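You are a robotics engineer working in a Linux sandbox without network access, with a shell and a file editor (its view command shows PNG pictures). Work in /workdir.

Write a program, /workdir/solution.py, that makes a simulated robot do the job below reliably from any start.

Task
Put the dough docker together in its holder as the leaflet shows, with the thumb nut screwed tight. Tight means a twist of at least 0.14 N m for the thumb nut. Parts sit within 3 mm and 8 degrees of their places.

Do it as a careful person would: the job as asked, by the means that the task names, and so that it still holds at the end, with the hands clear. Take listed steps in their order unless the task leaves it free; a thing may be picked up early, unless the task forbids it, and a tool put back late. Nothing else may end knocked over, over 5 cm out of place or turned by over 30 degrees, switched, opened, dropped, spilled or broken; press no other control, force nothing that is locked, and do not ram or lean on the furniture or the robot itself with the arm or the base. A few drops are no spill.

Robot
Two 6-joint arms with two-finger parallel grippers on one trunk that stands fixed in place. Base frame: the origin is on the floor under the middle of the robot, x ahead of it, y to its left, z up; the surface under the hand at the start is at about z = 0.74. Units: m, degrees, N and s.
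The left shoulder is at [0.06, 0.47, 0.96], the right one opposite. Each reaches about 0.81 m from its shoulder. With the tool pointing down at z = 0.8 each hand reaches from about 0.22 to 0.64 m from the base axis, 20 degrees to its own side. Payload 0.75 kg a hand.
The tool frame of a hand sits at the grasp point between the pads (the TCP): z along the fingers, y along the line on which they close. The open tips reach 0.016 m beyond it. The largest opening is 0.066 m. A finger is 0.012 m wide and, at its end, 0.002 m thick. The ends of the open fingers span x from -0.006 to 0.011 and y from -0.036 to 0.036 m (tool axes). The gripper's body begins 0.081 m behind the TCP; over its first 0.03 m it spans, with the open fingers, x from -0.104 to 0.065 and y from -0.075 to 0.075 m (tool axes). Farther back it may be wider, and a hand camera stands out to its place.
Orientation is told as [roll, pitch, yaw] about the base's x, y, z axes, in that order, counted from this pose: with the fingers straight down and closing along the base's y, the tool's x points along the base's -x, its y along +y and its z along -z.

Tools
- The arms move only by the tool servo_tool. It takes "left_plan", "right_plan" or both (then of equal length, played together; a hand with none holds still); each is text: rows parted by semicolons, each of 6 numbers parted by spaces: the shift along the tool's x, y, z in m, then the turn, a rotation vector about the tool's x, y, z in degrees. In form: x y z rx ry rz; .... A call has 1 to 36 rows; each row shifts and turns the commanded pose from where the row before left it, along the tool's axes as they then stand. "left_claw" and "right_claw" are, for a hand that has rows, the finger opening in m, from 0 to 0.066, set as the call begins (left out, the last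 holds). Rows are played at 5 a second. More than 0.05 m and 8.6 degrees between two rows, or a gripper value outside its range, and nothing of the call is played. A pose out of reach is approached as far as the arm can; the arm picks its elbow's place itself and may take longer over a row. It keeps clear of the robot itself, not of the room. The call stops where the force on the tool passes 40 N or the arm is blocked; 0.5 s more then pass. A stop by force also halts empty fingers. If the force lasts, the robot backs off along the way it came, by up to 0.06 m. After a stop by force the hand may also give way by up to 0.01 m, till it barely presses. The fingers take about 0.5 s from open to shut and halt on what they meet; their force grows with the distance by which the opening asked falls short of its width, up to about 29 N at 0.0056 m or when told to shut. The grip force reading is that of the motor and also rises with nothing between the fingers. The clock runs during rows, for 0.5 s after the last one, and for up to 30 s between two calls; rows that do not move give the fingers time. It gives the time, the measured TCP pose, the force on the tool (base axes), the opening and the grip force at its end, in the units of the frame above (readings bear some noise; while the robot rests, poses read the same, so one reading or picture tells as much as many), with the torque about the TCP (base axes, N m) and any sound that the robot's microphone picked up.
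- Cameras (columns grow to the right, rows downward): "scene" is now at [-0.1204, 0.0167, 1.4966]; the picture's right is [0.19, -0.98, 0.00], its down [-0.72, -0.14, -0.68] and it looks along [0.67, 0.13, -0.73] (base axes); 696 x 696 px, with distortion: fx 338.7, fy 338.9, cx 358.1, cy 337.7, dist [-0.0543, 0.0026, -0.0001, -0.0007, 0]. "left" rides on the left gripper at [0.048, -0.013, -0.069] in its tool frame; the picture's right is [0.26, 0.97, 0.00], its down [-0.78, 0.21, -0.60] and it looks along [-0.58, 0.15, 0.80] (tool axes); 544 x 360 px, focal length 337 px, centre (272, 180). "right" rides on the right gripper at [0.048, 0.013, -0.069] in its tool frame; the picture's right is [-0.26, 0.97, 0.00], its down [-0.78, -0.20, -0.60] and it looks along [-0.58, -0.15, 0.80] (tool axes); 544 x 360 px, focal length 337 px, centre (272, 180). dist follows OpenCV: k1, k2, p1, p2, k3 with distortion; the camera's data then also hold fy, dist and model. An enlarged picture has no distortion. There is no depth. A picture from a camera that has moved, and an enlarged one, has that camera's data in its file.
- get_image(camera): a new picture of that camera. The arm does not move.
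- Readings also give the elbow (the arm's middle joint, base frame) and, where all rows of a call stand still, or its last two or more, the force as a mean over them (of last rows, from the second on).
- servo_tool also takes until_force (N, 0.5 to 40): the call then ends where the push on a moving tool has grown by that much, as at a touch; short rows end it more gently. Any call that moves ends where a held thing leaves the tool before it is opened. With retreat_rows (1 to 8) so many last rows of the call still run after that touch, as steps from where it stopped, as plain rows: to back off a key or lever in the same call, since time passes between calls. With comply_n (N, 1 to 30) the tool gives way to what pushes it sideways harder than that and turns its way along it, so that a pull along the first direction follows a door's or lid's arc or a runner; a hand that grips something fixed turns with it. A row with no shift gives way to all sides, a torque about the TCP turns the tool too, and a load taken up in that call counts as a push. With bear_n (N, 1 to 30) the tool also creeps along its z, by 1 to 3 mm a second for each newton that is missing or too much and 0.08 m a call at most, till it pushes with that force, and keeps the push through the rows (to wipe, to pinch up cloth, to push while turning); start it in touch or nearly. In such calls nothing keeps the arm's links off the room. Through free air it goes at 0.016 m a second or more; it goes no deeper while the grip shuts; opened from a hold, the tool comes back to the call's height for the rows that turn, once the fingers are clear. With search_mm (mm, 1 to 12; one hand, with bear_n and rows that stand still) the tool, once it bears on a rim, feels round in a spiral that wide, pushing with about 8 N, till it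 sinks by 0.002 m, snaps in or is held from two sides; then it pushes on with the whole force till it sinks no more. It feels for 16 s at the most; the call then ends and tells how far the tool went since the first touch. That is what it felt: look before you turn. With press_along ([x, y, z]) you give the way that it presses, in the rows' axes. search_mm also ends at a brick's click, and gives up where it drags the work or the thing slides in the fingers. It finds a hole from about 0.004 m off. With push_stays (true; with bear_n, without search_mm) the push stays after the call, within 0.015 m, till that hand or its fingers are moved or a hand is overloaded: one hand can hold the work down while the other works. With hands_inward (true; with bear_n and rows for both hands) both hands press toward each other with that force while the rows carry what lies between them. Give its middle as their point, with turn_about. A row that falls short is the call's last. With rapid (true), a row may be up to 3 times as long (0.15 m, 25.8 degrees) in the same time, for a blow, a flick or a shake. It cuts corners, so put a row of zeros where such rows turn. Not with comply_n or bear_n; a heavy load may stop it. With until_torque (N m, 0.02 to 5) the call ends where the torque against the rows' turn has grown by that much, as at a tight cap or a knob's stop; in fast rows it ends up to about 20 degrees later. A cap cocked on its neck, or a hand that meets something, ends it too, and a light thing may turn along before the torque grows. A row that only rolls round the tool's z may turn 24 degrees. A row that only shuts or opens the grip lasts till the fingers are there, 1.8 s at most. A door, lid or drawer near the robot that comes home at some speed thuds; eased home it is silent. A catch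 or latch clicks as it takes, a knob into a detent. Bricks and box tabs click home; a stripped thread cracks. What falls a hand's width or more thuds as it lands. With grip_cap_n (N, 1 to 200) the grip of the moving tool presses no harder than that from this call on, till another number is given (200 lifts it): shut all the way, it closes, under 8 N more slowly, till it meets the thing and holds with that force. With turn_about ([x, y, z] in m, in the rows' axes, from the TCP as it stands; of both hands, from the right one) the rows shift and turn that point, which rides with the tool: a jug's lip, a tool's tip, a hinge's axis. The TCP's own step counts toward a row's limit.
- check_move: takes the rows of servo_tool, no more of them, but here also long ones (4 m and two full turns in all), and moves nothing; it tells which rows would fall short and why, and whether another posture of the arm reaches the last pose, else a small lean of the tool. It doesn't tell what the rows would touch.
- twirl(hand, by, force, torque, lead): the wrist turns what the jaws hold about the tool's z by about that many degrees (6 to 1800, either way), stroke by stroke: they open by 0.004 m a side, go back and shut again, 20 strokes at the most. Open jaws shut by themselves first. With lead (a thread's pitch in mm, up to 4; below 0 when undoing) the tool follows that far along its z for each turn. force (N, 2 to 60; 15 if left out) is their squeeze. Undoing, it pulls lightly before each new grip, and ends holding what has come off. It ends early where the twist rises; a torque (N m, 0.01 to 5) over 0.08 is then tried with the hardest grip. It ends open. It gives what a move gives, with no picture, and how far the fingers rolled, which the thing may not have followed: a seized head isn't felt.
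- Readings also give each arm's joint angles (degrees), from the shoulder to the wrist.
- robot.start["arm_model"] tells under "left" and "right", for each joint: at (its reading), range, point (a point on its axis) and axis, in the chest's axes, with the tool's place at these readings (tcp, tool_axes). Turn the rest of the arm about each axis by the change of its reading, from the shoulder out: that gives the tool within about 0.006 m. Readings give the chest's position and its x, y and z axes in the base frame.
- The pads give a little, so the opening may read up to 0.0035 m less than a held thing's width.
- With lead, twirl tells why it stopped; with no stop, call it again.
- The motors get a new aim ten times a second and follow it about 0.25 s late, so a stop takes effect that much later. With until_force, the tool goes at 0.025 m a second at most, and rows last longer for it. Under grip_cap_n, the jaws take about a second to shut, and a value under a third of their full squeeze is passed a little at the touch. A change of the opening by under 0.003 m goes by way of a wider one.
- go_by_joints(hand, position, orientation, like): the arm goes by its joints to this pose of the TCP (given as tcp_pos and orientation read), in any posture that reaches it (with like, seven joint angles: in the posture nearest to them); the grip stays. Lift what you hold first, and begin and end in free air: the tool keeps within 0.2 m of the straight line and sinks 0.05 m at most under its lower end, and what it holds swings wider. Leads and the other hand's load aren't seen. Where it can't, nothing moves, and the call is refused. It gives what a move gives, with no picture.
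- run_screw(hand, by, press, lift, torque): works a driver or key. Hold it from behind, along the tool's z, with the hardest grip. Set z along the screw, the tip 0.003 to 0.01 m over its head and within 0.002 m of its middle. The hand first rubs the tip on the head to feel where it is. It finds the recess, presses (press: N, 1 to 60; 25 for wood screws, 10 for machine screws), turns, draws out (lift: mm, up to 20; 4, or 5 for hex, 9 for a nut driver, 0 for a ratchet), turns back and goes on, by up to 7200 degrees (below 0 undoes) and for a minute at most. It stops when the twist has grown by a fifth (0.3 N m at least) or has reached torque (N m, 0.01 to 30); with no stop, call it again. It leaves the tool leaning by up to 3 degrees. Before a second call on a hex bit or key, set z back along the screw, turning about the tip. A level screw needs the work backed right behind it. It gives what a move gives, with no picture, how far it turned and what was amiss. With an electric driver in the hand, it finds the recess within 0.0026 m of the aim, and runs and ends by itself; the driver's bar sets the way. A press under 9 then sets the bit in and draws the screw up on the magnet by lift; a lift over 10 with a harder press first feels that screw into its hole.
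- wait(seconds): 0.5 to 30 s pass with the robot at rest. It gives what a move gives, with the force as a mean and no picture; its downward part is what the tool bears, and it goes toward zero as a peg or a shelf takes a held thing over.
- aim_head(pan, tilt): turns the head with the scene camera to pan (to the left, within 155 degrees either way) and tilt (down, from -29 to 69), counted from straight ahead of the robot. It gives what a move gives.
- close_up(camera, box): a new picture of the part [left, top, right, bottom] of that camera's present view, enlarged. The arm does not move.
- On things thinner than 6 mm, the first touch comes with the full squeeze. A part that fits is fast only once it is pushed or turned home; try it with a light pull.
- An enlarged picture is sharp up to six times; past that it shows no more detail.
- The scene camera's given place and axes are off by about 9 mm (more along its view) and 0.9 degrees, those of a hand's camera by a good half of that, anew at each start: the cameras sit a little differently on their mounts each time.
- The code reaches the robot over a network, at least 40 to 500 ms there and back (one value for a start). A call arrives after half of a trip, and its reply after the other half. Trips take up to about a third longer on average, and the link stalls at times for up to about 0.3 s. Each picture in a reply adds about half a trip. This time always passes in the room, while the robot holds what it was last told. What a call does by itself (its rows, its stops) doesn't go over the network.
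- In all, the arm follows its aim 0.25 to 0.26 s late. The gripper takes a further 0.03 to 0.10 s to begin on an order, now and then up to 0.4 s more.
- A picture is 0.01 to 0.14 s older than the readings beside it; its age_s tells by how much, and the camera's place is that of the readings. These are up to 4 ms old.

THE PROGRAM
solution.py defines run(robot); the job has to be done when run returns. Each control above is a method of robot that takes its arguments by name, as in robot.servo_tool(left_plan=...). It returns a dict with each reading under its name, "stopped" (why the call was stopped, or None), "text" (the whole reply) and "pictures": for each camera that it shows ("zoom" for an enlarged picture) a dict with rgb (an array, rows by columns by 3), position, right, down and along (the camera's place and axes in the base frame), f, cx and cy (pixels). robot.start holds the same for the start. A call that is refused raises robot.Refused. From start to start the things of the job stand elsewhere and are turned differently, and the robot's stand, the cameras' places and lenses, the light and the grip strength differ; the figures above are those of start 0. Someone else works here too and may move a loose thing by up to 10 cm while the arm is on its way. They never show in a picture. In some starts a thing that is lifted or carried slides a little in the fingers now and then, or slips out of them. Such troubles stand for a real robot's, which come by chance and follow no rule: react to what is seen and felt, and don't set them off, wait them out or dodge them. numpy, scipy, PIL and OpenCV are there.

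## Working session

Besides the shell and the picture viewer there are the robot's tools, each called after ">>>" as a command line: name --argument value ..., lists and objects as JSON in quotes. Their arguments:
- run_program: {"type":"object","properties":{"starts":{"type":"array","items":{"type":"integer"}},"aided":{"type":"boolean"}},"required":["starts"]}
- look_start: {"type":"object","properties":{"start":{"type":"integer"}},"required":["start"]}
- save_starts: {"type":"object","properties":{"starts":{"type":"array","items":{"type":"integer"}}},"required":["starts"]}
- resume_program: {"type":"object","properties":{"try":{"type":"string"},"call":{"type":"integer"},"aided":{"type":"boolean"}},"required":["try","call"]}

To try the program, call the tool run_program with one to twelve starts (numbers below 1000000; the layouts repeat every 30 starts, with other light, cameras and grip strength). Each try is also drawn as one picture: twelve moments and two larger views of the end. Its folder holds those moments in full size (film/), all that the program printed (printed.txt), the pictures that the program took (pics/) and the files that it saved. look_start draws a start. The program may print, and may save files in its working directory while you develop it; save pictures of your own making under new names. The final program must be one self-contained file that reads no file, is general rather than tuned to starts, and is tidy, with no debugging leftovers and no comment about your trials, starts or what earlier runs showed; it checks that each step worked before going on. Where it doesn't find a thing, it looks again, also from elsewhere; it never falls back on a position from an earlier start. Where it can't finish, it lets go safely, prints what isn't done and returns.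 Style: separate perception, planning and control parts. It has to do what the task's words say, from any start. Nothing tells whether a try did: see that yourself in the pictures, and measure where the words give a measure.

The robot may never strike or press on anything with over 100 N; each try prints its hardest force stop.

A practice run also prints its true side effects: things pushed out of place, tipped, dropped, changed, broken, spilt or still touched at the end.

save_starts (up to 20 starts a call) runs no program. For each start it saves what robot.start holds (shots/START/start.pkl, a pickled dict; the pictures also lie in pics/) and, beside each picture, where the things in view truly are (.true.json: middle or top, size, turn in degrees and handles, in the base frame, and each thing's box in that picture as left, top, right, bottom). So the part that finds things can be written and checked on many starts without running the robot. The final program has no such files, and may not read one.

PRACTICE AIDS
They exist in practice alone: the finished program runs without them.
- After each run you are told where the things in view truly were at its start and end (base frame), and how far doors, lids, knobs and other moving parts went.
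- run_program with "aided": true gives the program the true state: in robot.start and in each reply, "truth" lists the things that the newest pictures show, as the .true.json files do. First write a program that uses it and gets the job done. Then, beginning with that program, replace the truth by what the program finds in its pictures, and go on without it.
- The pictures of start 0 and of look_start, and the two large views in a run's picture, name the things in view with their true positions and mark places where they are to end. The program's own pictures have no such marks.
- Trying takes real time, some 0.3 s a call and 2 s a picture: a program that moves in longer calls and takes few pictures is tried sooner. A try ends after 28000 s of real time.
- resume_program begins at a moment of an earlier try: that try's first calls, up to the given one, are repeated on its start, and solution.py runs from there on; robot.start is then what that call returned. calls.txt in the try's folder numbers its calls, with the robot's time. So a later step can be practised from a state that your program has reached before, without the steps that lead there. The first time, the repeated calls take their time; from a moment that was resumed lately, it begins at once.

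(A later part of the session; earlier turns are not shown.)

>>> run_program --starts '[0]'

```text
start 0: the program ran to its end; ended at 5 s after 10 calls; force stops 0; side effects: none; picture: runs/002_start0/film.png
truly, at the start (base frame, m): end bush middle [0.599, -0.159, 0.745], turned 2.0 degrees; pin wheel middle [0.222, 0.221, 0.746], turned -2.0 degrees; wheel spacer middle [0.269, 0.471, 0.745], turned 8.0 degrees; pin wheel middle [0.369, 0.412, 0.746], turned 83.0 degrees; wheel spacer middle [0.327, 0.273, 0.745], turned -48.0 degrees; pin wheel middle [0.453, 0.236, 0.746], turned 40.0 degrees; wheel spacer middle [0.38, -0.11, 0.745], turned 77.0 degrees; pin wheel middle [0.509, 0.425, 0.746], turned -175.0 degrees; wheel spacer middle [0.267, 0.095, 0.745], turned -99.0 degrees; pin wheel middle [0.542, 0.229, 0.746], turned 96.0 degrees; wheel spacer middle [0.513, 0.055, 0.745], turned 0.0 degrees; pin wheel middle [0.233, 0.309, 0.746], turned -74.0 degrees; end bush middle [0.255, -0.132, 0.745], turned -15.0 degrees; thumb nut middle [0.319, -0.024, 0.75], turned -105.0 degrees; docker frame middle [0.4, 0.074, 0.842], turned -90.0 degrees; flower batter mould middle [0.375, -0.29, 0.759], turned -110.0 degrees
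truly, at the end (base frame, m): end bush middle [0.599, -0.159, 0.745], turned 2.0 degrees; pin wheel middle [0.222, 0.221, 0.746], turned -2.0 degrees; wheel spacer middle [0.269, 0.471, 0.745], turned 8.0 degrees; pin wheel middle [0.369, 0.412, 0.746], turned 83.0 degrees; wheel spacer middle [0.327, 0.273, 0.745], turned -48.0 degrees; pin wheel middle [0.453, 0.236, 0.746], turned 40.0 degrees; wheel spacer middle [0.38, -0.11, 0.745], turned 77.0 degrees; pin wheel middle [0.509, 0.425, 0.746], turned -175.0 degrees; wheel spacer middle [0.267, 0.095, 0.745], turned -99.0 degrees; pin wheel middle [0.542, 0.229, 0.746], turned 96.0 degrees; wheel spacer middle [0.513, 0.055, 0.745], turned 0.0 degrees; pin wheel middle [0.233, 0.309, 0.746], turned -74.0 degrees; end bush middle [0.255, -0.132, 0.745], turned -15.0 degrees; thumb nut middle [0.319, -0.024, 0.75], turned -105.0 degrees; tomato dip middle [0.34, 0.555, 0.755], turned -90.0 degrees; heart batter mould middle [0.287, -0.38, 0.759], turned -82.0 degrees
-0.02]
left_width: 0.0659
left_gripper_force: 0.0
left_joint angles: [-7.5, -21.7, 0.0, 114.3, 0.5, 88.2, -7.6]
left_elbow: [0.0048, 0.463, 1.2609]
right_tcp_pos: [0.3029, -0.5002, 1.048]
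right_orientation: [0.8, 0.4, 0.0]
right_force: [2.2, 0.3, 0.3]
right_torque: [-0.02, -0.1, 0.01]
right_width: 0.0659
right_gripper_force: 0.1
right_joint angles: [-7.7, -21.3, 0.0, 113.8, 0.8, 87.9, -7.8]
right_elbow: [0.0069, -0.463, 1.261]
chest position: [-0.0001, -0.0, 0.9599]
chest axes: [[1.0, 0.0, 0.0], [0.0, 1.0, 0.0], [0.0, 0.0, 1.0]]
head pan, tilt: [8.1, 39.9] dict_keys([])
taken dict_keys(['stopped', 'text', 'taken', 'pictures'])
355.95732549402015 325.37163198004595
3.63 times; it has an f, cx and cy of its own {'position': array([-0.1131,  0.0133,  1.5082]), 'right': array([ 0.1401, -0.9901,  0.    ]), 'down': array([-0.6352, -0.0899, -0.7671]), 'along': array([ 0.7595,  0.1075, -0.6415]), 'f': 1230.2, 'cx': 359.2, 'cy': 394.6, 'age_s': 0.038, 'rgb': (696, 696, 3)}
7.68 times; it has an f, cx and cy of its own {'position': array([-0.1131,  0.0133,  1.5082]), 'right': array([ 0.1401, -0.9901,  0.    ]), 'down': array([-0.6352, -0.0899, -0.7671]), 'along': array([ 0.7595,  0.1075, -0.6415]), 'f': 2602.0, 'cx': 719.6, 'cy': 639.1, 'age_s': 0.038, 'rgb': (696, 696, 3)}
6.92 times; it has an f, cx and cy of its own {'position': array([-0.1131,  0.0133,  1.5082]), 'right': array([ 0.1401, -0.9901,  0.    ]), 'down': array([-0.6352, -0.0899, -0.7671]), 'along': array([ 0.7595,  0.1075, -0.6415]), 'f': 2342.3, 'cx': 90.7, 'cy': 610.1, 'age_s': 0.038, 'rgb': (696, 696, 3)}
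7.69 times; it has an f, cx and cy of its own {'position': array([-0.1131,  0.0133,  1.5082]), 'right': array([ 0.1401, -0.9901,  0.    ]), 'down': array([-0.6352, -0.0899, -0.7671]), 'along': array([ 0.7595,  0.1075, -0.6415]), 'f': 2604.8, 'cx': 719.7, 'cy': 214.2, 'age_s': 0.028, 'rgb': (696, 696, 3)}
6.92 times; it has an f, cx and cy of its own {'position': array([-0.1131,  0.0133,  1.5082]), 'right': array([ 0.1401, -0.9901,  0.    ]), 'down': array([-0.6352, -0.0899, -0.7671]), 'along': array([ 0.7595,  0.1075, -0.6415]), 'f': 2344.5, 'cx': 90.8, 'cy': 227.5, 'age_s': 0.018, 'rgb': (696, 696, 3)}
2.25 times; it has an f, cx and cy of its own {'position': array([0.2528, 0.487 , 1.1177]), 'right': array([-0.2542,  0.9671, -0.0078]), 'down': array([0.7823, 0.2103, 0.5864]), 'along': array([ 0.5688,  0.1429, -0.81  ]), 'f': 757.8, 'cx': 209.0, 'cy': 180.0, 'age_s': 0.021, 'rgb': (360, 544, 3)}
```

```bash
cd /workdir; ls -R runs; cat runs/002_start0/calls.txt; head -c 2500 runs/002_start0/printed.txt
```

```text
runs:
002_start0

runs/002_start0:
calls.txt
film
film.png
pics
printed.txt
solution.py

runs/002_start0/film:
00_0s.png
01_0s.png
02_0s.png
03_4s.png
04_4s.png
05_4s.png
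06_4s.png
07_4s.png
08_4s.png
09_5s.png
10_5s.png
11_5s.png

runs/002_start0/pics:
000_left.json
000_left.png
000_right.json
000_right.png
000_scene.json
000_scene.png
003_scene.json
003_scene.png
004_zoom.json
004_zoom.png
005_zoom.json
005_zoom.png
006_zoom.json
006_zoom.png
007_zoom.json
007_zoom.png
008_zoom.json
008_zoom.png
009_zoom.json
009_zoom.png
010_zoom.json
010_zoom.png
1 3.0 s servo_tool
2 4.1 s aim_head
3 4.2 s get_image
4 4.2 s close_up
5 4.3 s close_up
6 4.5 s close_up
7 4.5 s close_up
8 4.6 s close_up
9 4.7 s close_up
10 4.8 s close_up
['Refused', 'start']
time: 3.0
left_tcp_pos: [0.3, 0.4986, 1.0485]
left_orientation: [-0.6, 0.5, -0.2]
left_force: [2.6, -0.4, 2.3]
left_torque: [0.02, 0.13, -0.02]
left_width: 0.0659
left_gripper_force: 0.0
left_joint angles: [-7.2, -21.7, 0.0, 114.1, 0.5, 88.3, -7.4]
left_elbow: [0.0048, 0.463, 1.2609]
right_tcp_pos: [0.3034, -0.4991, 1.0479]
right_orientation: [0.7, 0.4, 0.3]
right_force: [3.1, -0.9, 1.1]
right_torque: [0.01, -0.07, 0.01]
right_width: 0.0659
right_gripper_force: 0.0
right_joint angles: [-7.3, -21.2, 0.0, 113.8, 0.6, 87.9, -7.7]
right_elbow: [0.008, -0.463, 1.2609]
left joints allow a turn about the tool's z of: [160.0, -180.0]
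right joints allow a turn about the tool's z of: [180.0, -160.0]
chest position: [-0.0001, -0.0, 0.9599]
chest axes: [[1.0, 0.0, 0.0], [0.0, 1.0, 0.0], [0.0, 0.0, 1.0]]
head pan, tilt: [10.9, 47.2] dict_keys(['stopped', 'text', 'time', 'left_tcp_pos', 'left_orientation', 'left_force', 'left_torque', 'left_width', 'left_gripper_force', 'left_joint angles', 'left_elbow', 'right_tcp_pos', 'right_orientation', 'right_force', 'right_torque', 'right_width', 'right_gripper_force', 'right_joint angles', 'right_elbow', "left joints allow a turn about the tool's z of", "right joints allow a turn about the tool's z of", 'chest position', 'chest axes', 'head pan, tilt', 'pictures']) dict_keys([])
time: 4.1
left_tcp_pos: [0.2997, 0.4996, 1.0477]
left_orientation: [-0.6, 0.6, -0.1]
left_force: [3.2, 0.4, 2.2]
left_torque: [0.01, 0.1, -0.02]
left_width: 0.0659
left_gripper_force: 0.0
left_joint angles: [-7.5, -21.7, 0.0, 114.3, 0.5, 88.2, -7.6]
left_elbow: [0.0048, 0.463, 1.2609]
right_tcp_pos: [0.3029, -0.5002, 1.048]
right_orientation: [0.8, 0.4, 0.0]
right_force: [2.2, 0.3, 0.3]
right_torque: [-0.02, -0.1, 0.01]
right_width: 0.0659
right_gripper_force: 0.1
right_joint angles: [-7.7, -21.3, 0.0, 113.8, 0.8, 87.9, -7.8]
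right_elbow: [0.0069, -0.463, 1.261]
chest position: [-0.0001, -0.0, 0.9599]
chest axes: [[1.0, 0.0, 0.0], [0.0, 1.0, 0.0], [0.0, 0.0, 1.0]]
head pan, tilt: [8.1, 39.9] dict_keys([])
taken dict_keys(['stopped', 'text', 'taken', 'pictures'])
355.95732549402015 325.37163198004595
3.63 times; it has an f, cx and cy of its own {'position': array([-0.1131,  0.0133,  1.5082]), 'right': array([ 0.1401, -0.9901,  0.    ]), 'down': array([-0.6352, -0.0899, -0.7671]), 'along': array([ 0.7595,  0.1075, -0.6415]), 'f': 1230.2, 'cx': 359.2, 'cy': 394.6, 'age_s': 0.038, 'rgb': (696, 696, 3)}
7.68 times; it has an f, cx and cy
```

View /workdir/runs/002_start0/pics/004_zoom.png

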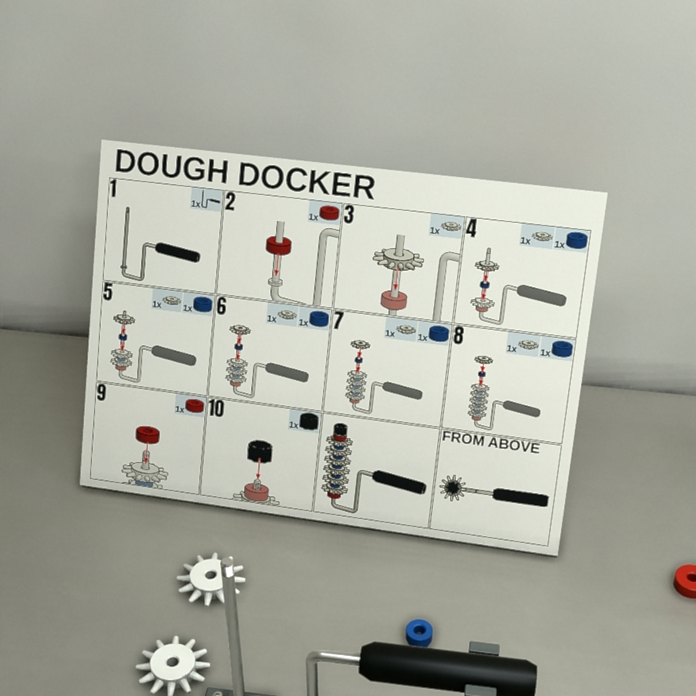

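```bash
cd /workdir; python3 -c "
from PIL import Image
im=Image.new('RGB',(1392,1392))
for i in range(4):
    im.paste(Image.open(f'runs/002_start0/pics/00{5+i}_zoom.png'),(696*(i%2),696*(i//2)))
im.save('/tmp/a.png')"
```

```text
(no output)
```

View /tmp/a.png

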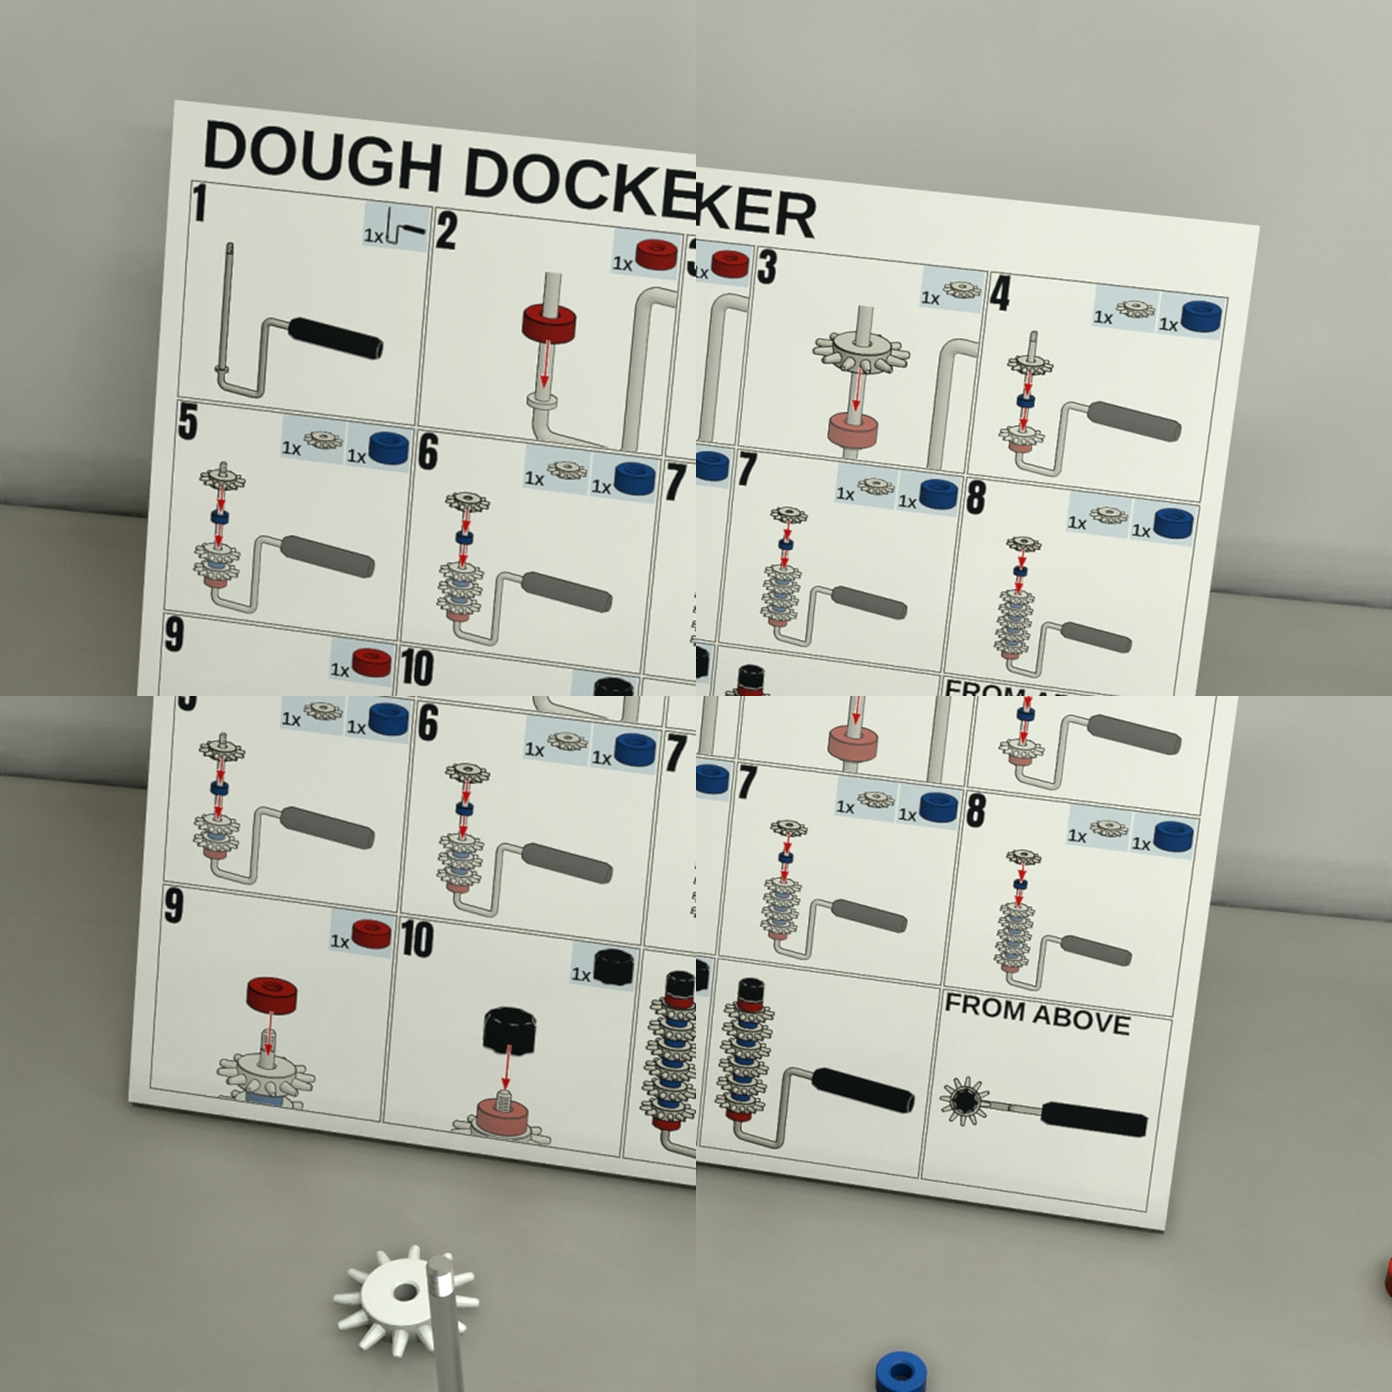

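View /workdir/runs/002_start0/pics/009_zoom.png

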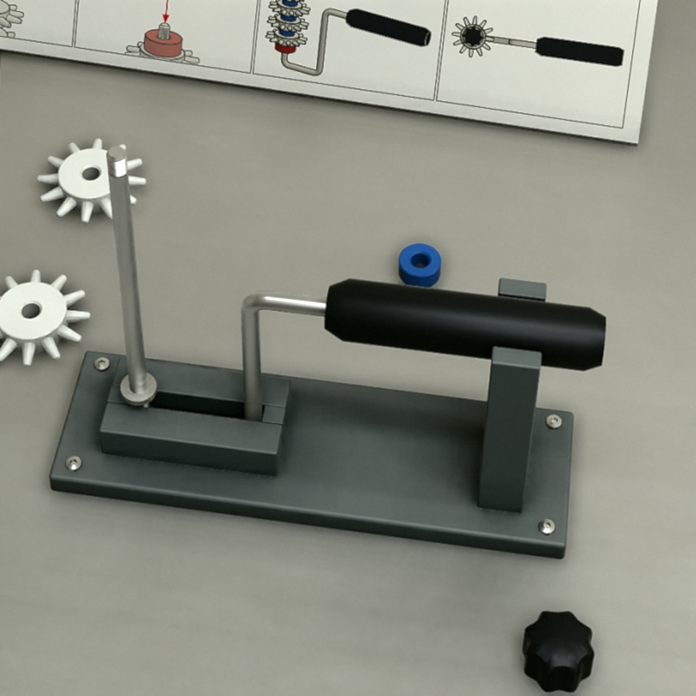

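View /workdir/runs/002_start0/film.png

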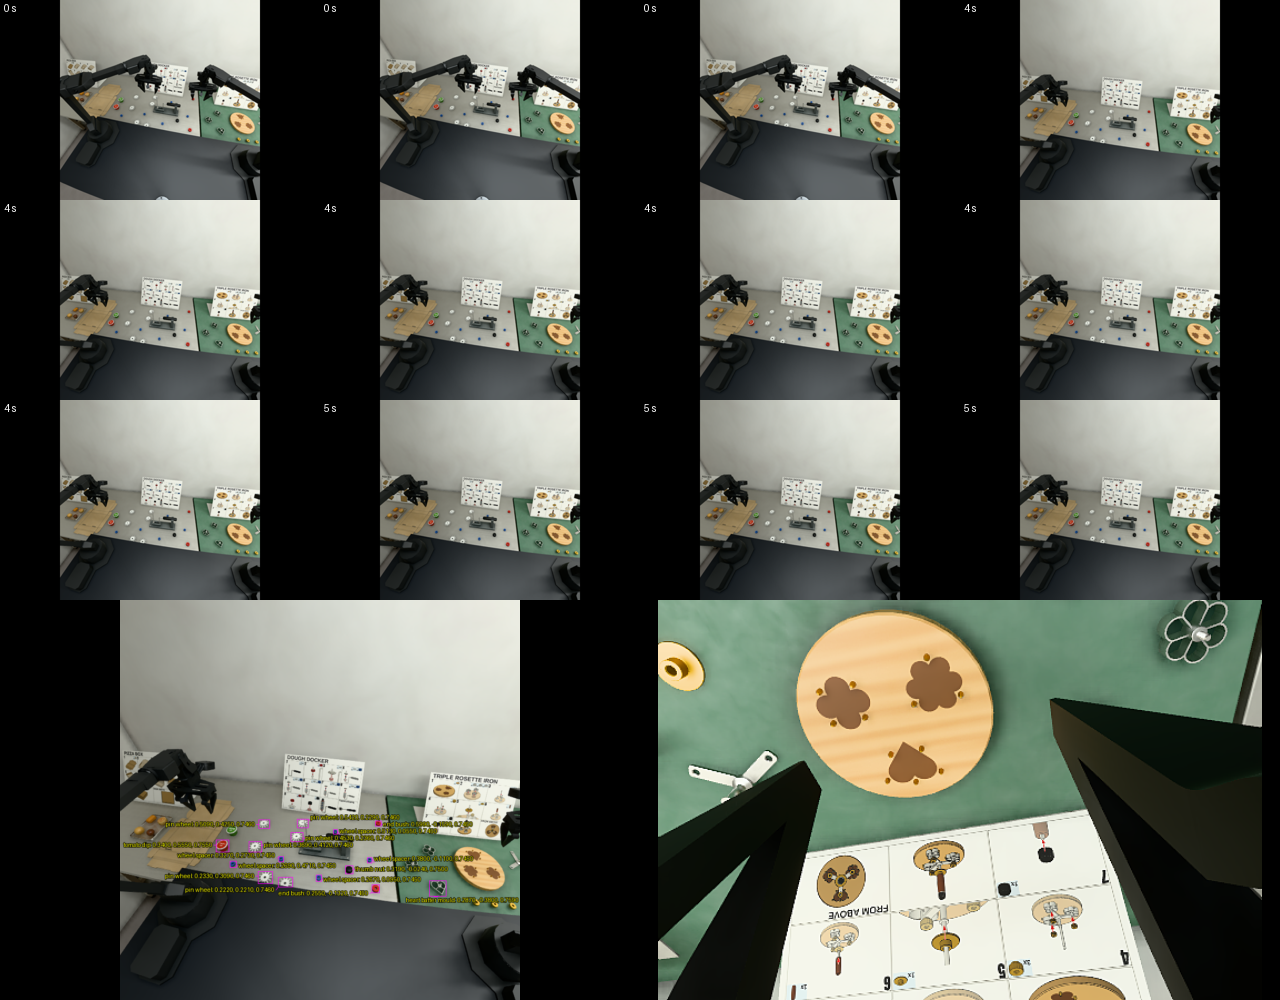

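```bash
cd /workdir; mkdir -p dev; cat > dev/lib.py <<'E'
import numpy as np, cv2, pickle, os
from scipy.spatial.transform import Rotation as Rot
np.set_printoptions(precision=4,suppress=True,linewidth=160)
R0=np.diag([-1.,1,-1])
def ori2R(o): return Rot.from_euler('xyz',o,degrees=True).as_matrix()@R0
def R2ori(R): return Rot.from_matrix(R@R0).as_euler('xyz',degrees=True)
def toolR(az,tilt,flip=False):
    R=Rot.from_euler('z',az,degrees=True).as_matrix()@Rot.from_euler('y',-tilt,degrees=True).as_matrix()@R0
    return R@np.diag([-1.,-1,1]) if flip else R
def rows(p0,Ra,p1,Rb,n=None,step=0.04,rv=None):
    if rv is None: rv=Rot.from_matrix(Ra.T@Rb).as_rotvec()
    if n is None: n=int(max(1,np.ceil(np.linalg.norm(p1-p0)/step),np.ceil(np.degrees(np.linalg.norm(rv))/8)))
    rv=rv/n
    out=[];R=Ra
    for i in range(n):
        d=R.T@(p1-p0)/n
        out.append(' '.join('%.6f'%v for v in [*d,*np.degrees(rv)]))
        R=R@Rot.from_rotvec(rv).as_matrix()
    return out
def pix(c,p):
    d=np.array(p)-c['position']
    return c['cx']+c['f']*(d@c['right'])/(d@c['along']),c['cy']+c['f']*(d@c['down'])/(d@c['along'])
class Dev:
    def __init__(s,robot):
        s.robot=robot; s.r=robot.start; s.log=[]; s.n=0
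    def call(s,name,tag='',**k):
        r=getattr(s.robot,name)(**k); s.n+=1
        if 'left_tcp_pos' in r: s.r=r
        e={a:b for a,b in r.items() if a!='pictures'}
        e['cams']={c:{a:b for a,b in p.items() if a!='rgb'} for c,p in r.get('pictures',{}).items()}
        s.log.append(dict(n=s.n,name=name,tag=tag,args=k,reply=e,state={a:b for a,b in s.r.items() if a not in('pictures','text','truth')}))
        pickle.dump(s.log,open('log.pkl','wb'))
        return r
    def pose(s,h): return np.array(s.r[h+'_tcp_pos']),ori2R(s.r[h+'_orientation'])
    def show(s,h,t=''):
        r=s.r; print(s.n,t,h,r['time'],r[h+'_tcp_pos'],r[h+'_orientation'],'F',r[h+'_force'],'T',r[h+'_torque'],'w',r[h+'_width'],r[h+'_gripper_force'],'q',r[h+'_joint angles'],r['stopped'] or '')
    def go(s,h,p,R,step=0.04,hold=0,claw=None,**k):
        p0,Ra=s.pose(h)
        rr=rows(p0,Ra,np.array(p,float),R,step=step)+['0 0 0 0 0 0']*hold
        if claw is not None: k[h+'_claw']=claw
        while rr:
            r=s.call('servo_tool',**{h+'_plan':';'.join(rr[:36])},**k); rr=rr[36:]
        s.show(h,'go'); return r
    def step(s,h,d,n=1,hold=0,claw=None,rv=(0,0,0),**k):
        p0,Ra=s.pose(h)
        rr=rows(p0,Ra,p0+np.array(d),None,n=n,rv=Ra.T@np.radians(rv))+['0 0 0 0 0 0']*hold
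        if claw is not None: k[h+'_claw']=claw
        r=s.call('servo_tool',**{h+'_plan':';'.join(rr)},**k); s.show(h,'step'); return r
    def pic(s,cam,tag=''): return s.call('get_image',tag,camera=cam)['pictures'][cam]
    def zoom(s,cam,u,v,w,tag=''):
        h=w if cam=='scene' else w*360/544
        return s.call('close_up',tag,camera=cam,box=[int(round(x)) for x in(u-w/2,v-h/2,u+w/2,v+h/2)])['pictures']['zoom']
E
cat > dev/e1.py <<'E'
def run(robot):
    d=Dev(robot)
    d.show('left')
    for i in range(3): d.step('left',[0,0,0])
    for i in range(6): d.step('left',[0.0005,0,0])
    for i in range(6): d.step('left',[-0.0005,0,0])
    for i in range(4): d.step('left',[0,0.001,0])
    for i in range(4): d.step('left',[0,-0.001,0])
    for i in range(4): d.step('left',[0,0,0.001])
    for i in range(4): d.step('left',[0,0,-0.001])
    d.call('wait',seconds=2); d.show('left')
    d.go('right',[.3,-.4,1.05],toolR(0,0))
    d.go('left',[.3,.15,1.0],toolR(-90,0))
    c=d.pic('scene'); u,v=pix(c,[.3,.15,1.08]); d.zoom('scene',u,v,180)
    d.go('left',[.3,.15,1.0],toolR(0,0))
    d.zoom('scene',u,v,180)
    d.go('left',[.3,.15,1.0],toolR(-90,40))
    d.zoom('scene',u-20,v+10,180)
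    d.go('left',[.369,.412,.79],toolR(0,0))
    c=d.pic('left'); u,v=pix(c,[.369,.412,.75]); d.zoom('left',u,v,272)
    d.go('left',[.327,.273,.79],toolR(0,0))
    c=d.pic('left'); u,v=pix(c,[.327,.273,.75]); d.zoom('left',u,v,136)
    d.go('left',[.327,.273,.98],toolR(0,0))
    d.go('left',[.4,.174,.96],toolR(-30,0))
    c=d.pic('left'); u,v=pix(c,[.4,.174,.933]); d.zoom('left',u,v,136)
    d.step('left',[0,0,0],hold=3,claw=0.0)
    c=d.pic('left')
    d.step('left',[0,0,0],hold=3,claw=0.03)
    c=d.pic('left')
    d.go('right',[.255,-.132,.95],toolR(0,0))
    d.go('right',[.255,-.132,.79],toolR(0,0))
    c=d.pic('right'); u,v=pix(c,[.255,-.132,.75]); d.zoom('right',u,v,182)
    d.go('right',[.319,-.024,.80],toolR(30,0))
    c=d.pic('right'); u,v=pix(c,[.319,-.024,.75]); d.zoom('right',u,v,182)
E
cat dev/lib.py dev/e1.py > solution.py
```

```text
(no output)
```

>>> run_program --starts '[0]' --aided true

```text
start 0: the program ran to its end; ended at 54 s after 61 calls; force stops 0; side effects: none; picture: runs/003_start0/film.png
truly, at the start (base frame, m): end bush middle [0.599, -0.159, 0.745], turned 2.0 degrees; pin wheel middle [0.222, 0.221, 0.746], turned -2.0 degrees; wheel spacer middle [0.269, 0.471, 0.745], turned 8.0 degrees; pin wheel middle [0.369, 0.412, 0.746], turned 83.0 degrees; wheel spacer middle [0.327, 0.273, 0.745], turned -48.0 degrees; pin wheel middle [0.453, 0.236, 0.746], turned 40.0 degrees; wheel spacer middle [0.38, -0.11, 0.745], turned 77.0 degrees; pin wheel middle [0.509, 0.425, 0.746], turned -175.0 degrees; wheel spacer middle [0.267, 0.095, 0.745], turned -99.0 degrees; pin wheel middle [0.542, 0.229, 0.746], turned 96.0 degrees; wheel spacer middle [0.513, 0.055, 0.745], turned 0.0 degrees; pin wheel middle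 [0.233, 0.309, 0.746], turned -74.0 degrees; end bush middle [0.255, -0.132, 0.745], turned -15.0 degrees; thumb nut middle [0.319, -0.024, 0.75], turned -105.0 degrees; docker frame middle [0.4, 0.074, 0.842], turned -90.0 degrees; flower batter mould middle [0.375, -0.29, 0.759], turned -110.0 degrees
truly, at the end (base frame, m): end bush middle [0.599, -0.159, 0.745], turned 2.0 degrees; pin wheel middle [0.222, 0.221, 0.746], turned -2.0 degrees; wheel spacer middle [0.269, 0.471, 0.745], turned 8.0 degrees; pin wheel middle [0.369, 0.412, 0.746], turned 83.0 degrees; wheel spacer middle [0.327, 0.273, 0.745], turned -48.0 degrees; pin wheel middle [0.453, 0.236, 0.746], turned 40.0 degrees; wheel spacer middle [0.38, -0.11, 0.745], turned 77.0 degrees; pin wheel middle [0.509, 0.425, 0.746], turned -175.0 degrees; wheel spacer middle [0.267, 0.095, 0.745], turned -99.0 degrees; pin wheel middle [0.542, 0.229, 0.746], turned 96.0 degrees; pin wheel middle [0.233, 0.309, 0.746], turned -74.0 degrees; end bush middle [0.255, -0.132, 0.745], turned -15.0 degrees; thumb nut middle [0.319, -0.024, 0.75], turned -105.0 degrees; docker frame middle [0.4, 0.074, 0.842], turned -90.0 degrees; flower batter mould middle [0.375, -0.29, 0.759], turned -110.0 degrees; dough docker leaflet middle [0.718, 0.155, 0.873], turned -93.0 degrees
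truly, parts that move: pizza box right side turns from 90 (shut) to 0 (open) degrees: 0 at the start, 0 to 0 on the way, 0 at the end
0789] [0.4, 0.4, -0.1] F [1.9, -2.0, 2.1] T [0.08, 0.08, -0.06] w 0.0659 0.0 q [49.4, 3.3, 0.0, 82.4, 0.1, 94.9, 49.3] 
31 step left 23.5 [0.303, 0.1853, 1.0786] [0.3, 0.3, -0.1] F [0.8, -1.6, 2.6] T [0.09, 0.08, 0.02] w 0.0659 0.1 q [49.4, 3.3, 0.0, 82.4, 0.1, 94.7, 49.3] 
32  left 26.1 [0.3029, 0.1854, 1.0781] [0.3, 0.4, -0.1] F [1.3, -0.4, 1.4] T [0.07, 0.04, 0.0] w 0.0659 0.1 q [49.4, 3.3, 0.0, 82.5, 0.1, 94.7, 49.3] 
33 go right 28.1 [0.3027, -0.3967, 1.0478] [0.2, 0.2, 0.0] F [2.2, 1.6, 1.4] T [0.02, -0.09, 0.0] w 0.0659 0.2 q [16.6, -19.8, 0.0, 112.6, 0.3, 87.3, 16.5] 
34 go left 31.1 [0.2999, 0.1493, 1.0056] [0.5, -0.3, -89.5] F [0.3, -0.6, 2.0] T [0.09, 0.04, 0.04] w 0.0659 0.2 q [53.3, 8.2, 0.0, 90.0, -0.2, 81.3, -36.2] 
37 go left 34.2 [0.2995, 0.1503, 0.9985] [-0.1, 0.0, -1.0] F [0.0, -0.7, 1.9] T [0.11, 0.06, 0.01] w 0.0659 0.0 q [53.1, 8.6, 0.0, 91.0, 0.1, 80.4, 52.1] 
39 go left 37.3 [0.3006, 0.149, 0.9956] [0.0, -39.6, -89.2] F [1.2, -1.4, -0.4] T [-0.01, -0.08, 0.07] w 0.0659 0.2 q [39.0, -5.5, 0.0, 118.0, 41.4, 47.9, -73.4] 
41 go left 40.3 [0.3664, 0.4088, 0.7926] [-0.6, 0.2, -0.4] F [-2.6, 0.6, -0.2] T [-0.05, -0.09, -0.01] w 0.0659 0.1 q [10.9, 15.0, 0.0, 128.7, 1.1, 36.4, 9.6] 
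44 go left 41.9 [0.3304, 0.2805, 0.7871] [0.1, 0.0, 0.4] F [-2.7, 2.1, 0.6] T [-0.04, -0.06, -0.01] w 0.0659 0.0 q [35.1, 18.2, 0.0, 124.8, -0.1, 37.1, 35.5] 
47 go left 43.6 [0.3268, 0.2706, 0.9669] [1.2, 1.2, 0.0] F [0.2, 0.1, -1.8] T [-0.03, -0.14, 0.02] w 0.0659 0.0 q [36.9, -1.0, 0.0, 109.3, -0.2, 73.4, 36.9] 
48 go left 45.0 [0.3964, 0.1711, 0.9752] [0.0, -1.2, -29.5] F [-2.9, 2.8, -0.8] T [-0.02, -0.02, 0.01] w 0.0659 0.0 q [41.7, 18.2, 0.0, 81.7, -0.2, 78.9, 12.2] 
51 step left 46.9 [0.3969, 0.1689, 0.9752] [-0.1, -1.1, -30.1] F [-3.3, 3.3, -0.9] T [-0.08, -0.05, 0.01] w 0.0 22.8 q [41.8, 18.6, 0.0, 81.0, -0.1, 79.3, 11.8] 
53 step left 48.9 [0.3969, 0.1688, 0.9752] [-0.1, -1.1, -30.1] F [-0.7, 0.4, -1.0] T [-0.08, -0.12, -0.01] w 0.03 0.0 q [41.8, 18.7, 0.0, 81.0, -0.1, 79.4, 11.7] 
55 go right 51.2 [0.2535, -0.1397, 0.9539] [-0.4, -0.5, 0.0] F [-1.8, -2.7, -0.5] T [-0.13, 0.08, 0.0] w 0.0659 0.0 q [60.0, 7.6, 0.0, 101.0, -0.7, 71.5, 60.1] 
56 go right 52.7 [0.2602, -0.1222, 0.7957] [0.6, -0.8, 0.4] F [1.9, 0.8, 1.4] T [-0.04, 0.03, 0.01] w 0.0659 0.1 q [60.2, 25.6, 0.0, 108.7, -0.5, 44.9, 60.2] 
59 go right 54.3 [0.314, -0.0293, 0.7921] [-0.1, 0.7, 29.7] F [-1.4, -5.0, 1.2] T [0.03, 0.03, 0.03] w 0.0659 0.1 q [59.9, 43.3, 0.0, 75.8, 0.3, 61.6, 30.1]
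```

```bash
cd /workdir; d=$(ls -d runs/* | tail -1); cat $d/printed.txt; ls $d $d/pics
```

```text
0  left 0.0 [0.3018, 0.1854, 1.0776] [0.5, 0.4, 0.0] F [-0.2, 0.3, 0.0] T [-0.01, -0.02, 0.01] w 0.0659 0.1 q [49.6, 3.3, 0.0, 82.7, 0.1, 94.7, 49.5] 
1 step left 0.8 [0.3018, 0.1854, 1.0776] [0.5, 0.4, 0.0] F [-0.8, 0.4, -0.4] T [-0.01, -0.05, 0.02] w 0.0659 0.1 q [49.6, 3.3, 0.0, 82.7, 0.1, 94.7, 49.5] 
2 step left 1.6 [0.3018, 0.1853, 1.0777] [0.5, 0.4, 0.0] F [-0.3, 0.5, -0.7] T [-0.02, -0.01, -0.01] w 0.0659 0.0 q [49.6, 3.3, 0.0, 82.6, 0.1, 94.7, 49.5] 
3 step left 2.3 [0.3019, 0.1853, 1.0777] [0.4, 0.4, 0.0] F [-1.2, 0.5, -0.2] T [-0.02, -0.03, -0.04] w 0.0659 0.1 q [49.6, 3.3, 0.0, 82.6, 0.1, 94.7, 49.5] 
4 step left 3.1 [0.3019, 0.1853, 1.0777] [0.4, 0.4, 0.0] F [0.6, -0.2, -0.7] T [0.04, 0.03, 0.01] w 0.0659 0.1 q [49.6, 3.3, 0.0, 82.6, 0.1, 94.7, 49.5] 
5 step left 3.8 [0.3019, 0.1853, 1.0777] [0.4, 0.4, 0.0] F [-0.5, 0.4, -1.0] T [-0.03, -0.06, 0.0] w 0.0659 0.0 q [49.6, 3.3, 0.0, 82.6, 0.1, 94.7, 49.5] 
6 step left 4.6 [0.3019, 0.1853, 1.0778] [0.4, 0.4, -0.1] F [-1.2, 0.5, 1.2] T [0.01, 0.02, 0.0] w 0.0659 0.1 q [49.6, 3.3, 0.0, 82.6, 0.1, 94.7, 49.5] 
7 step left 5.3 [0.3029, 0.1858, 1.0776] [0.4, 0.4, -0.1] F [-0.1, 0.6, -1.2] T [0.03, -0.01, 0.0] w 0.0659 0.1 q [49.5, 3.3, 0.0, 82.6, 0.1, 94.7, 49.3] 
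8 step left 6.1 [0.3032, 0.186, 1.0776] [0.4, 0.4, -0.1] F [-2.4, 2.2, -2.6] T [0.03, 0.01, 0.02] w 0.0659 0.0 q [49.4, 3.3, 0.0, 82.6, 0.1, 94.7, 49.3] 
9 step left 6.8 [0.3036, 0.1861, 1.078] [0.4, 0.4, -0.1] F [-2.6, 2.2, -2.4] T [0.01, -0.03, -0.01] w 0.0659 0.0 q [49.3, 3.3, 0.0, 82.6, 0.1, 94.7, 49.2] 
10 step left 7.6 [0.3038, 0.1862, 1.0781] [0.4, 0.4, -0.1] F [-1.8, 2.8, -2.9] T [0.0, -0.01, 0.0] w 0.0659 0.1 q [49.3, 3.3, 0.0, 82.5, 0.1, 94.7, 49.2] 
11 step left 8.4 [0.3039, 0.1861, 1.0782] [0.3, 0.4, -0.1] F [-0.9, 1.8, -1.1] T [0.01, 0.0, 0.0] w 0.0659 0.1 q [49.3, 3.3, 0.0, 82.5, 0.1, 94.7, 49.2] 
12 step left 9.1 [0.3039, 0.186, 1.0783] [0.3, 0.4, 0.0] F [-0.1, 1.6, -1.1] T [-0.02, 0.0, 0.0] w 0.0659 0.1 q [49.3, 3.3, 0.0, 82.5, 0.1, 94.7, 49.2] 
13 step left 9.9 [0.3039, 0.186, 1.0783] [0.3, 0.4, 0.0] F [-1.0, 0.6, -0.7] T [0.0, -0.01, -0.03] w 0.0659 0.0 q [49.3, 3.3, 0.0, 82.5, 0.1, 94.7, 49.2] 
14 step left 10.6 [0.3032, 0.1853, 1.0781] [0.3, 0.4, 0.0] F [0.2, -1.3, 0.3] T [0.02, -0.01, 0.02] w 0.0659 0.0 q [49.5, 3.3, 0.0, 82.5, 0.1, 94.7, 49.4] 
15 step left 11.4 [0.3031, 0.1853, 1.0781] [0.3, 0.4, 0.0] F [0.2, -0.3, 0.0] T [-0.02, 0.01, -0.05] w 0.0659 0.1 q [49.5, 3.3, 0.0, 82.5, 0.1, 94.7, 49.4] 
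16 step left 12.2 [0.3031, 0.1854, 1.078] [0.3, 0.4, 0.0] F [1.0, -2.0, 1.7] T [0.03, 0.03, 0.0] w 0.0659 0.0 q [49.5, 3.3, 0.0, 82.5, 0.1, 94.7, 49.4] 
17 step left 12.9 [0.3026, 0.1859, 1.077] [0.5, 0.5, 0.0] F [1.6, -1.9, 2.7] T [0.09, 0.04, -0.01] w 0.0659 0.0 q [49.5, 3.3, 0.0, 82.7, 0.1, 94.7, 49.4] 
18 step left 13.7 [0.3033, 0.187, 1.0762] [0.6, 0.6, -0.1] F [2.8, -2.4, 1.3] T [0.08, 0.05, 0.0] w 0.0659 0.1 q [49.3, 3.3, 0.0, 82.9, 0.1, 94.7, 49.1] 
19 step left 14.4 [0.303, 0.1878, 1.0735] [0.8, 0.8, -0.1] F [2.6, -2.2, 1.8] T [0.12, 0.04, 0.05] w 0.0659 0.1 q [49.2, 3.3, 0.0, 83.4, 0.1, 94.5, 49.1] 
20 step left 15.2 [0.303, 0.1879, 1.0735] [0.8, 0.8, -0.1] F [1.2, -1.6, -0.3] T [0.02, -0.02, -0.03] w 0.0659 0.1 q [49.2, 3.3, 0.0, 83.4, 0.1, 94.5, 49.1] 
21 step left 15.9 [0.303, 0.1879, 1.0735] [0.8, 0.8, -0.1] F [0.1, -0.3, -1.0] T [0.02, 0.0, 0.01] w 0.0659 0.1 q [49.2, 3.3, 0.0, 83.4, 0.1, 94.5, 49.1] 
22 step left 16.7 [0.3029, 0.1878, 1.0737] [0.8, 0.8, 0.0] F [-0.9, 1.0, -0.9] T [-0.01, 0.0, 0.0] w 0.0659 0.0 q [49.2, 3.3, 0.0, 83.4, 0.1, 94.5, 49.2] 
23 step left 17.5 [0.3026, 0.1868, 1.0746] [0.6, 0.6, 0.0] F [-1.6, 2.7, -2.4] T [-0.06, -0.1, -0.02] w 0.0659 0.0 q [49.3, 3.3, 0.0, 83.2, 0.1, 94.5, 49.3] 
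24 step left 18.2 [0.3025, 0.1866, 1.0748] [0.6, 0.6, 0.0] F [-1.0, 1.0, -1.9] T [-0.06, -0.01, 0.01] w 0.0659 0.1 q [49.4, 3.3, 0.0, 83.1, 0.1, 94.5, 49.3] 
25 step left 19.0 [0.3025, 0.1867, 1.0763] [0.6, 0.6, 0.0] F [-0.9, 2.6, -2.6] T [-0.04, -0.06, -0.01] w 0.0659 0.1 q [49.4, 3.3, 0.0, 82.9, 0.1, 94.7, 49.3] 
26 step left 19.7 [0.3024, 0.1864, 1.0781] [0.6, 0.6, 0.0] F [-1.3, 2.2, -2.0] T [-0.06, -0.09, -0.02] w 0.0659 0.1 q [49.4, 3.3, 0.0, 82.6, 0.1, 95.0, 49.3] 
27 step left 20.5 [0.3027, 0.1865, 1.0798] [0.5, 0.6, 0.0] F [-2.0, 2.8, -1.5] T [-0.09, -0.05, 0.02] w 0.0659 0.1 q [49.4, 3.3, 0.0, 82.2, 0.1, 95.3, 49.3] 
28 step left 21.2 [0.3027, 0.1864, 1.0799] [0.5, 0.5, 0.0] F [-0.6, -0.4, -0.3] T [0.02, 0.01, 0.03] w 0.0659 0.0 q [49.4, 3.3, 0.0, 82.2, 0.1, 95.3, 49.3] 
29 step left 22.0 [0.303, 0.1861, 1.0793] [0.4, 0.5, 0.0] F [2.3, -1.8, 1.5] T [0.12, 0.09, 0.02] w 0.0659 0.1 q [49.4, 3.3, 0.0, 82.3, 0.1, 95.0, 49.3] 
30 step left 22.8 [0.3027, 0.1857, 1.0789] [0.4, 0.4, -0.1] F [1.9, -2.0, 2.1] T [0.08, 0.08, -0.06] w 0.0659 0.0 q [49.4, 3.3, 0.0, 82.4, 0.1, 94.9, 49.3] 
31 step left 23.5 [0.303, 0.1853, 1.0786] [0.3, 0.3, -0.1] F [0.8, -1.6, 2.6] T [0.09, 0.08, 0.02] w 0.0659 0.1 q [49.4, 3.3, 0.0, 82.4, 0.1, 94.7, 49.3] 
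32  left 26.1 [0.3029, 0.1854, 1.0781] [0.3, 0.4, -0.1] F [1.3, -0.4, 1.4] T [0.07, 0.04, 0.0] w 0.0659 0.1 q [49.4, 3.3, 0.0, 82.5, 0.1, 94.7, 49.3] 
33 go right 28.1 [0.3027, -0.3967, 1.0478] [0.2, 0.2, 0.0] F [2.2, 1.6, 1.4] T [0.02, -0.09, 0.0] w 0.0659 0.2 q [16.6, -19.8, 0.0, 112.6, 0.3, 87.3, 16.5] 
34 go left 31.1 [0.2999, 0.1493, 1.0056] [0.5, -0.3, -89.5] F [0.3, -0.6, 2.0] T [0.09, 0.04, 0.04] w 0.0659 0.2 q [53.3, 8.2, 0.0, 90.0, -0.2, 81.3, -36.2] 
37 go left 34.2 [0.2995, 0.1503, 0.9985] [-0.1, 0.0, -1.0] F [0.0, -0.7, 1.9] T [0.11, 0.06, 0.01] w 0.0659 0.0 q [53.1, 8.6, 0.0, 91.0, 0.1, 80.4, 52.1] 
39 go left 37.3 [0.3006, 0.149, 0.9956] [0.0, -39.6, -89.2] F [1.2, -1.4, -0.4] T [-0.01, -0.08, 0.07] w 0.0659 0.2 q [39.0, -5.5, 0.0, 118.0, 41.4, 47.9, -73.4] 
41 go left 40.3 [0.3664, 0.4088, 0.7926] [-0.6, 0.2, -0.4] F [-2.6, 0.6, -0.2] T [-0.05, -0.09, -0.01] w 0.0659 0.1 q [10.9, 15.0, 0.0, 128.7, 1.1, 36.4, 9.6] 
44 go left 41.9 [0.3304, 0.2805, 0.7871] [0.1, 0.0, 0.4] F [-2.7, 2.1, 0.6] T [-0.04, -0.06, -0.01] w 0.0659 0.0 q [35.1, 18.2, 0.0, 124.8, -0.1, 37.1, 35.5] 
47 go left 43.6 [0.3268, 0.2706, 0.9669] [1.2, 1.2, 0.0] F [0.2, 0.1, -1.8] T [-0.03, -0.14, 0.02] w 0.0659 0.0 q [36.9, -1.0, 0.0, 109.3, -0.2, 73.4, 36.9] 
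48 go left 45.0 [0.3964, 0.1711, 0.9752] [0.0, -1.2, -29.5] F [-2.9, 2.8, -0.8] T [-0.02, -0.02, 0.01] w 0.0659 0.0 q [41.7, 18.2, 0.0, 81.7, -0.2, 78.9, 12.2] 
51 step left 46.9 [0.3969, 0.1689, 0.9752] [-0.1, -1.1, -30.1] F [-3.3, 3.3, -0.9] T [-0.08, -0.05, 0.01] w 0.0 22.8 q [41.8, 18.6, 0.0, 81.0, -0.1, 79.3, 11.8] 
53 step left 48.9 [0.3969, 0.1688, 0.9752] [-0.1, -1.1, -30.1] F [-0.7, 0.4, -1.0] T [-0.08, -0.12, -0.01] w 0.03 0.0 q [41.8, 18.7, 0.0, 81.0, -0.1, 79.4, 11.7] 
55 go right 51.2 [0.2535, -0.1397, 0.9539] [-0.4, -0.5, 0.0] F [-1.8, -2.7, -0.5] T [-0.13, 0.08, 0.0] w 0.0659 0.0 q [60.0, 7.6, 0.0, 101.0, -0.7, 71.5, 60.1] 
56 go right 52.7 [0.2602, -0.1222, 0.7957] [0.6, -0.8, 0.4] F [1.9, 0.8, 1.4] T [-0.04, 0.03, 0.01] w 0.0659 0.1 q [60.2, 25.6, 0.0, 108.7, -0.5, 44.9, 60.2] 
59 go right 54.3 [0.314, -0.0293, 0.7921] [-0.1, 0.7, 29.7] F [-1.4, -5.0, 1.2] T [0.03, 0.03, 0.03] w 0.0659 0.1 q [59.9, 43.3, 0.0, 75.8, 0.3, 61.6, 30.1] 
runs/003_start0:
calls.txt
film
film.png
log.pkl
pics
printed.txt
solution.py

runs/003_start0/pics:
000_left.json
000_left.png
000_right.json
000_right.png
000_scene.json
000_scene.png
040_scene.json
040_scene.png
041_zoom.json
041_zoom.png
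043_zoom.json
043_zoom.png
046_zoom.json
046_zoom.png
048_left.json
048_left.png
049_zoom.json
049_zoom.png
051_left.json
051_left.png
052_zoom.json
052_zoom.png
056_left.json
056_left.png
057_zoom.json
057_zoom.png
059_left.json
059_left.png
062_left.json
062_left.png
065_right.json
065_right.png
066_zoom.json
066_zoom.png
069_right.json
069_right.png
070_zoom.json
070_zoom.png
```

```bash
cd /workdir; cat > dev/mont.py <<'E'
import sys
from PIL import Image, ImageDraw
def mont(files,cols,out='/tmp/a.png',scale=1.0):
    ims=[Image.open(f).convert('RGB') for f in files]
    w=int(max(i.width for i in ims)*scale);h=int(max(i.height for i in ims)*scale)
    rows=(len(ims)+cols-1)//cols
    M=Image.new('RGB',(w*cols,h*rows))
    for k,(f,i) in enumerate(zip(files,ims)):
        i=i.resize((int(i.width*scale),int(i.height*scale)),Image.LANCZOS)
        ImageDraw.Draw(i).text((3,3),f.split('/')[-1],fill=(255,0,255))
        M.paste(i,(w*(k%cols),h*(k//cols)))
    M.save(out)
if __name__=='__main__':
    mont(sys.argv[4:],int(sys.argv[2]),sys.argv[1],float(sys.argv[3]))
E
p=runs/003_start0/pics; python3 dev/mont.py /tmp/a.png 3 0.8 $p/04{1,3,6}_zoom.png;  python3 dev/mont.py /tmp/b.png 3 1 $p/04[89]*.png $p/0[567]*.png
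```

```text
(no output)
```

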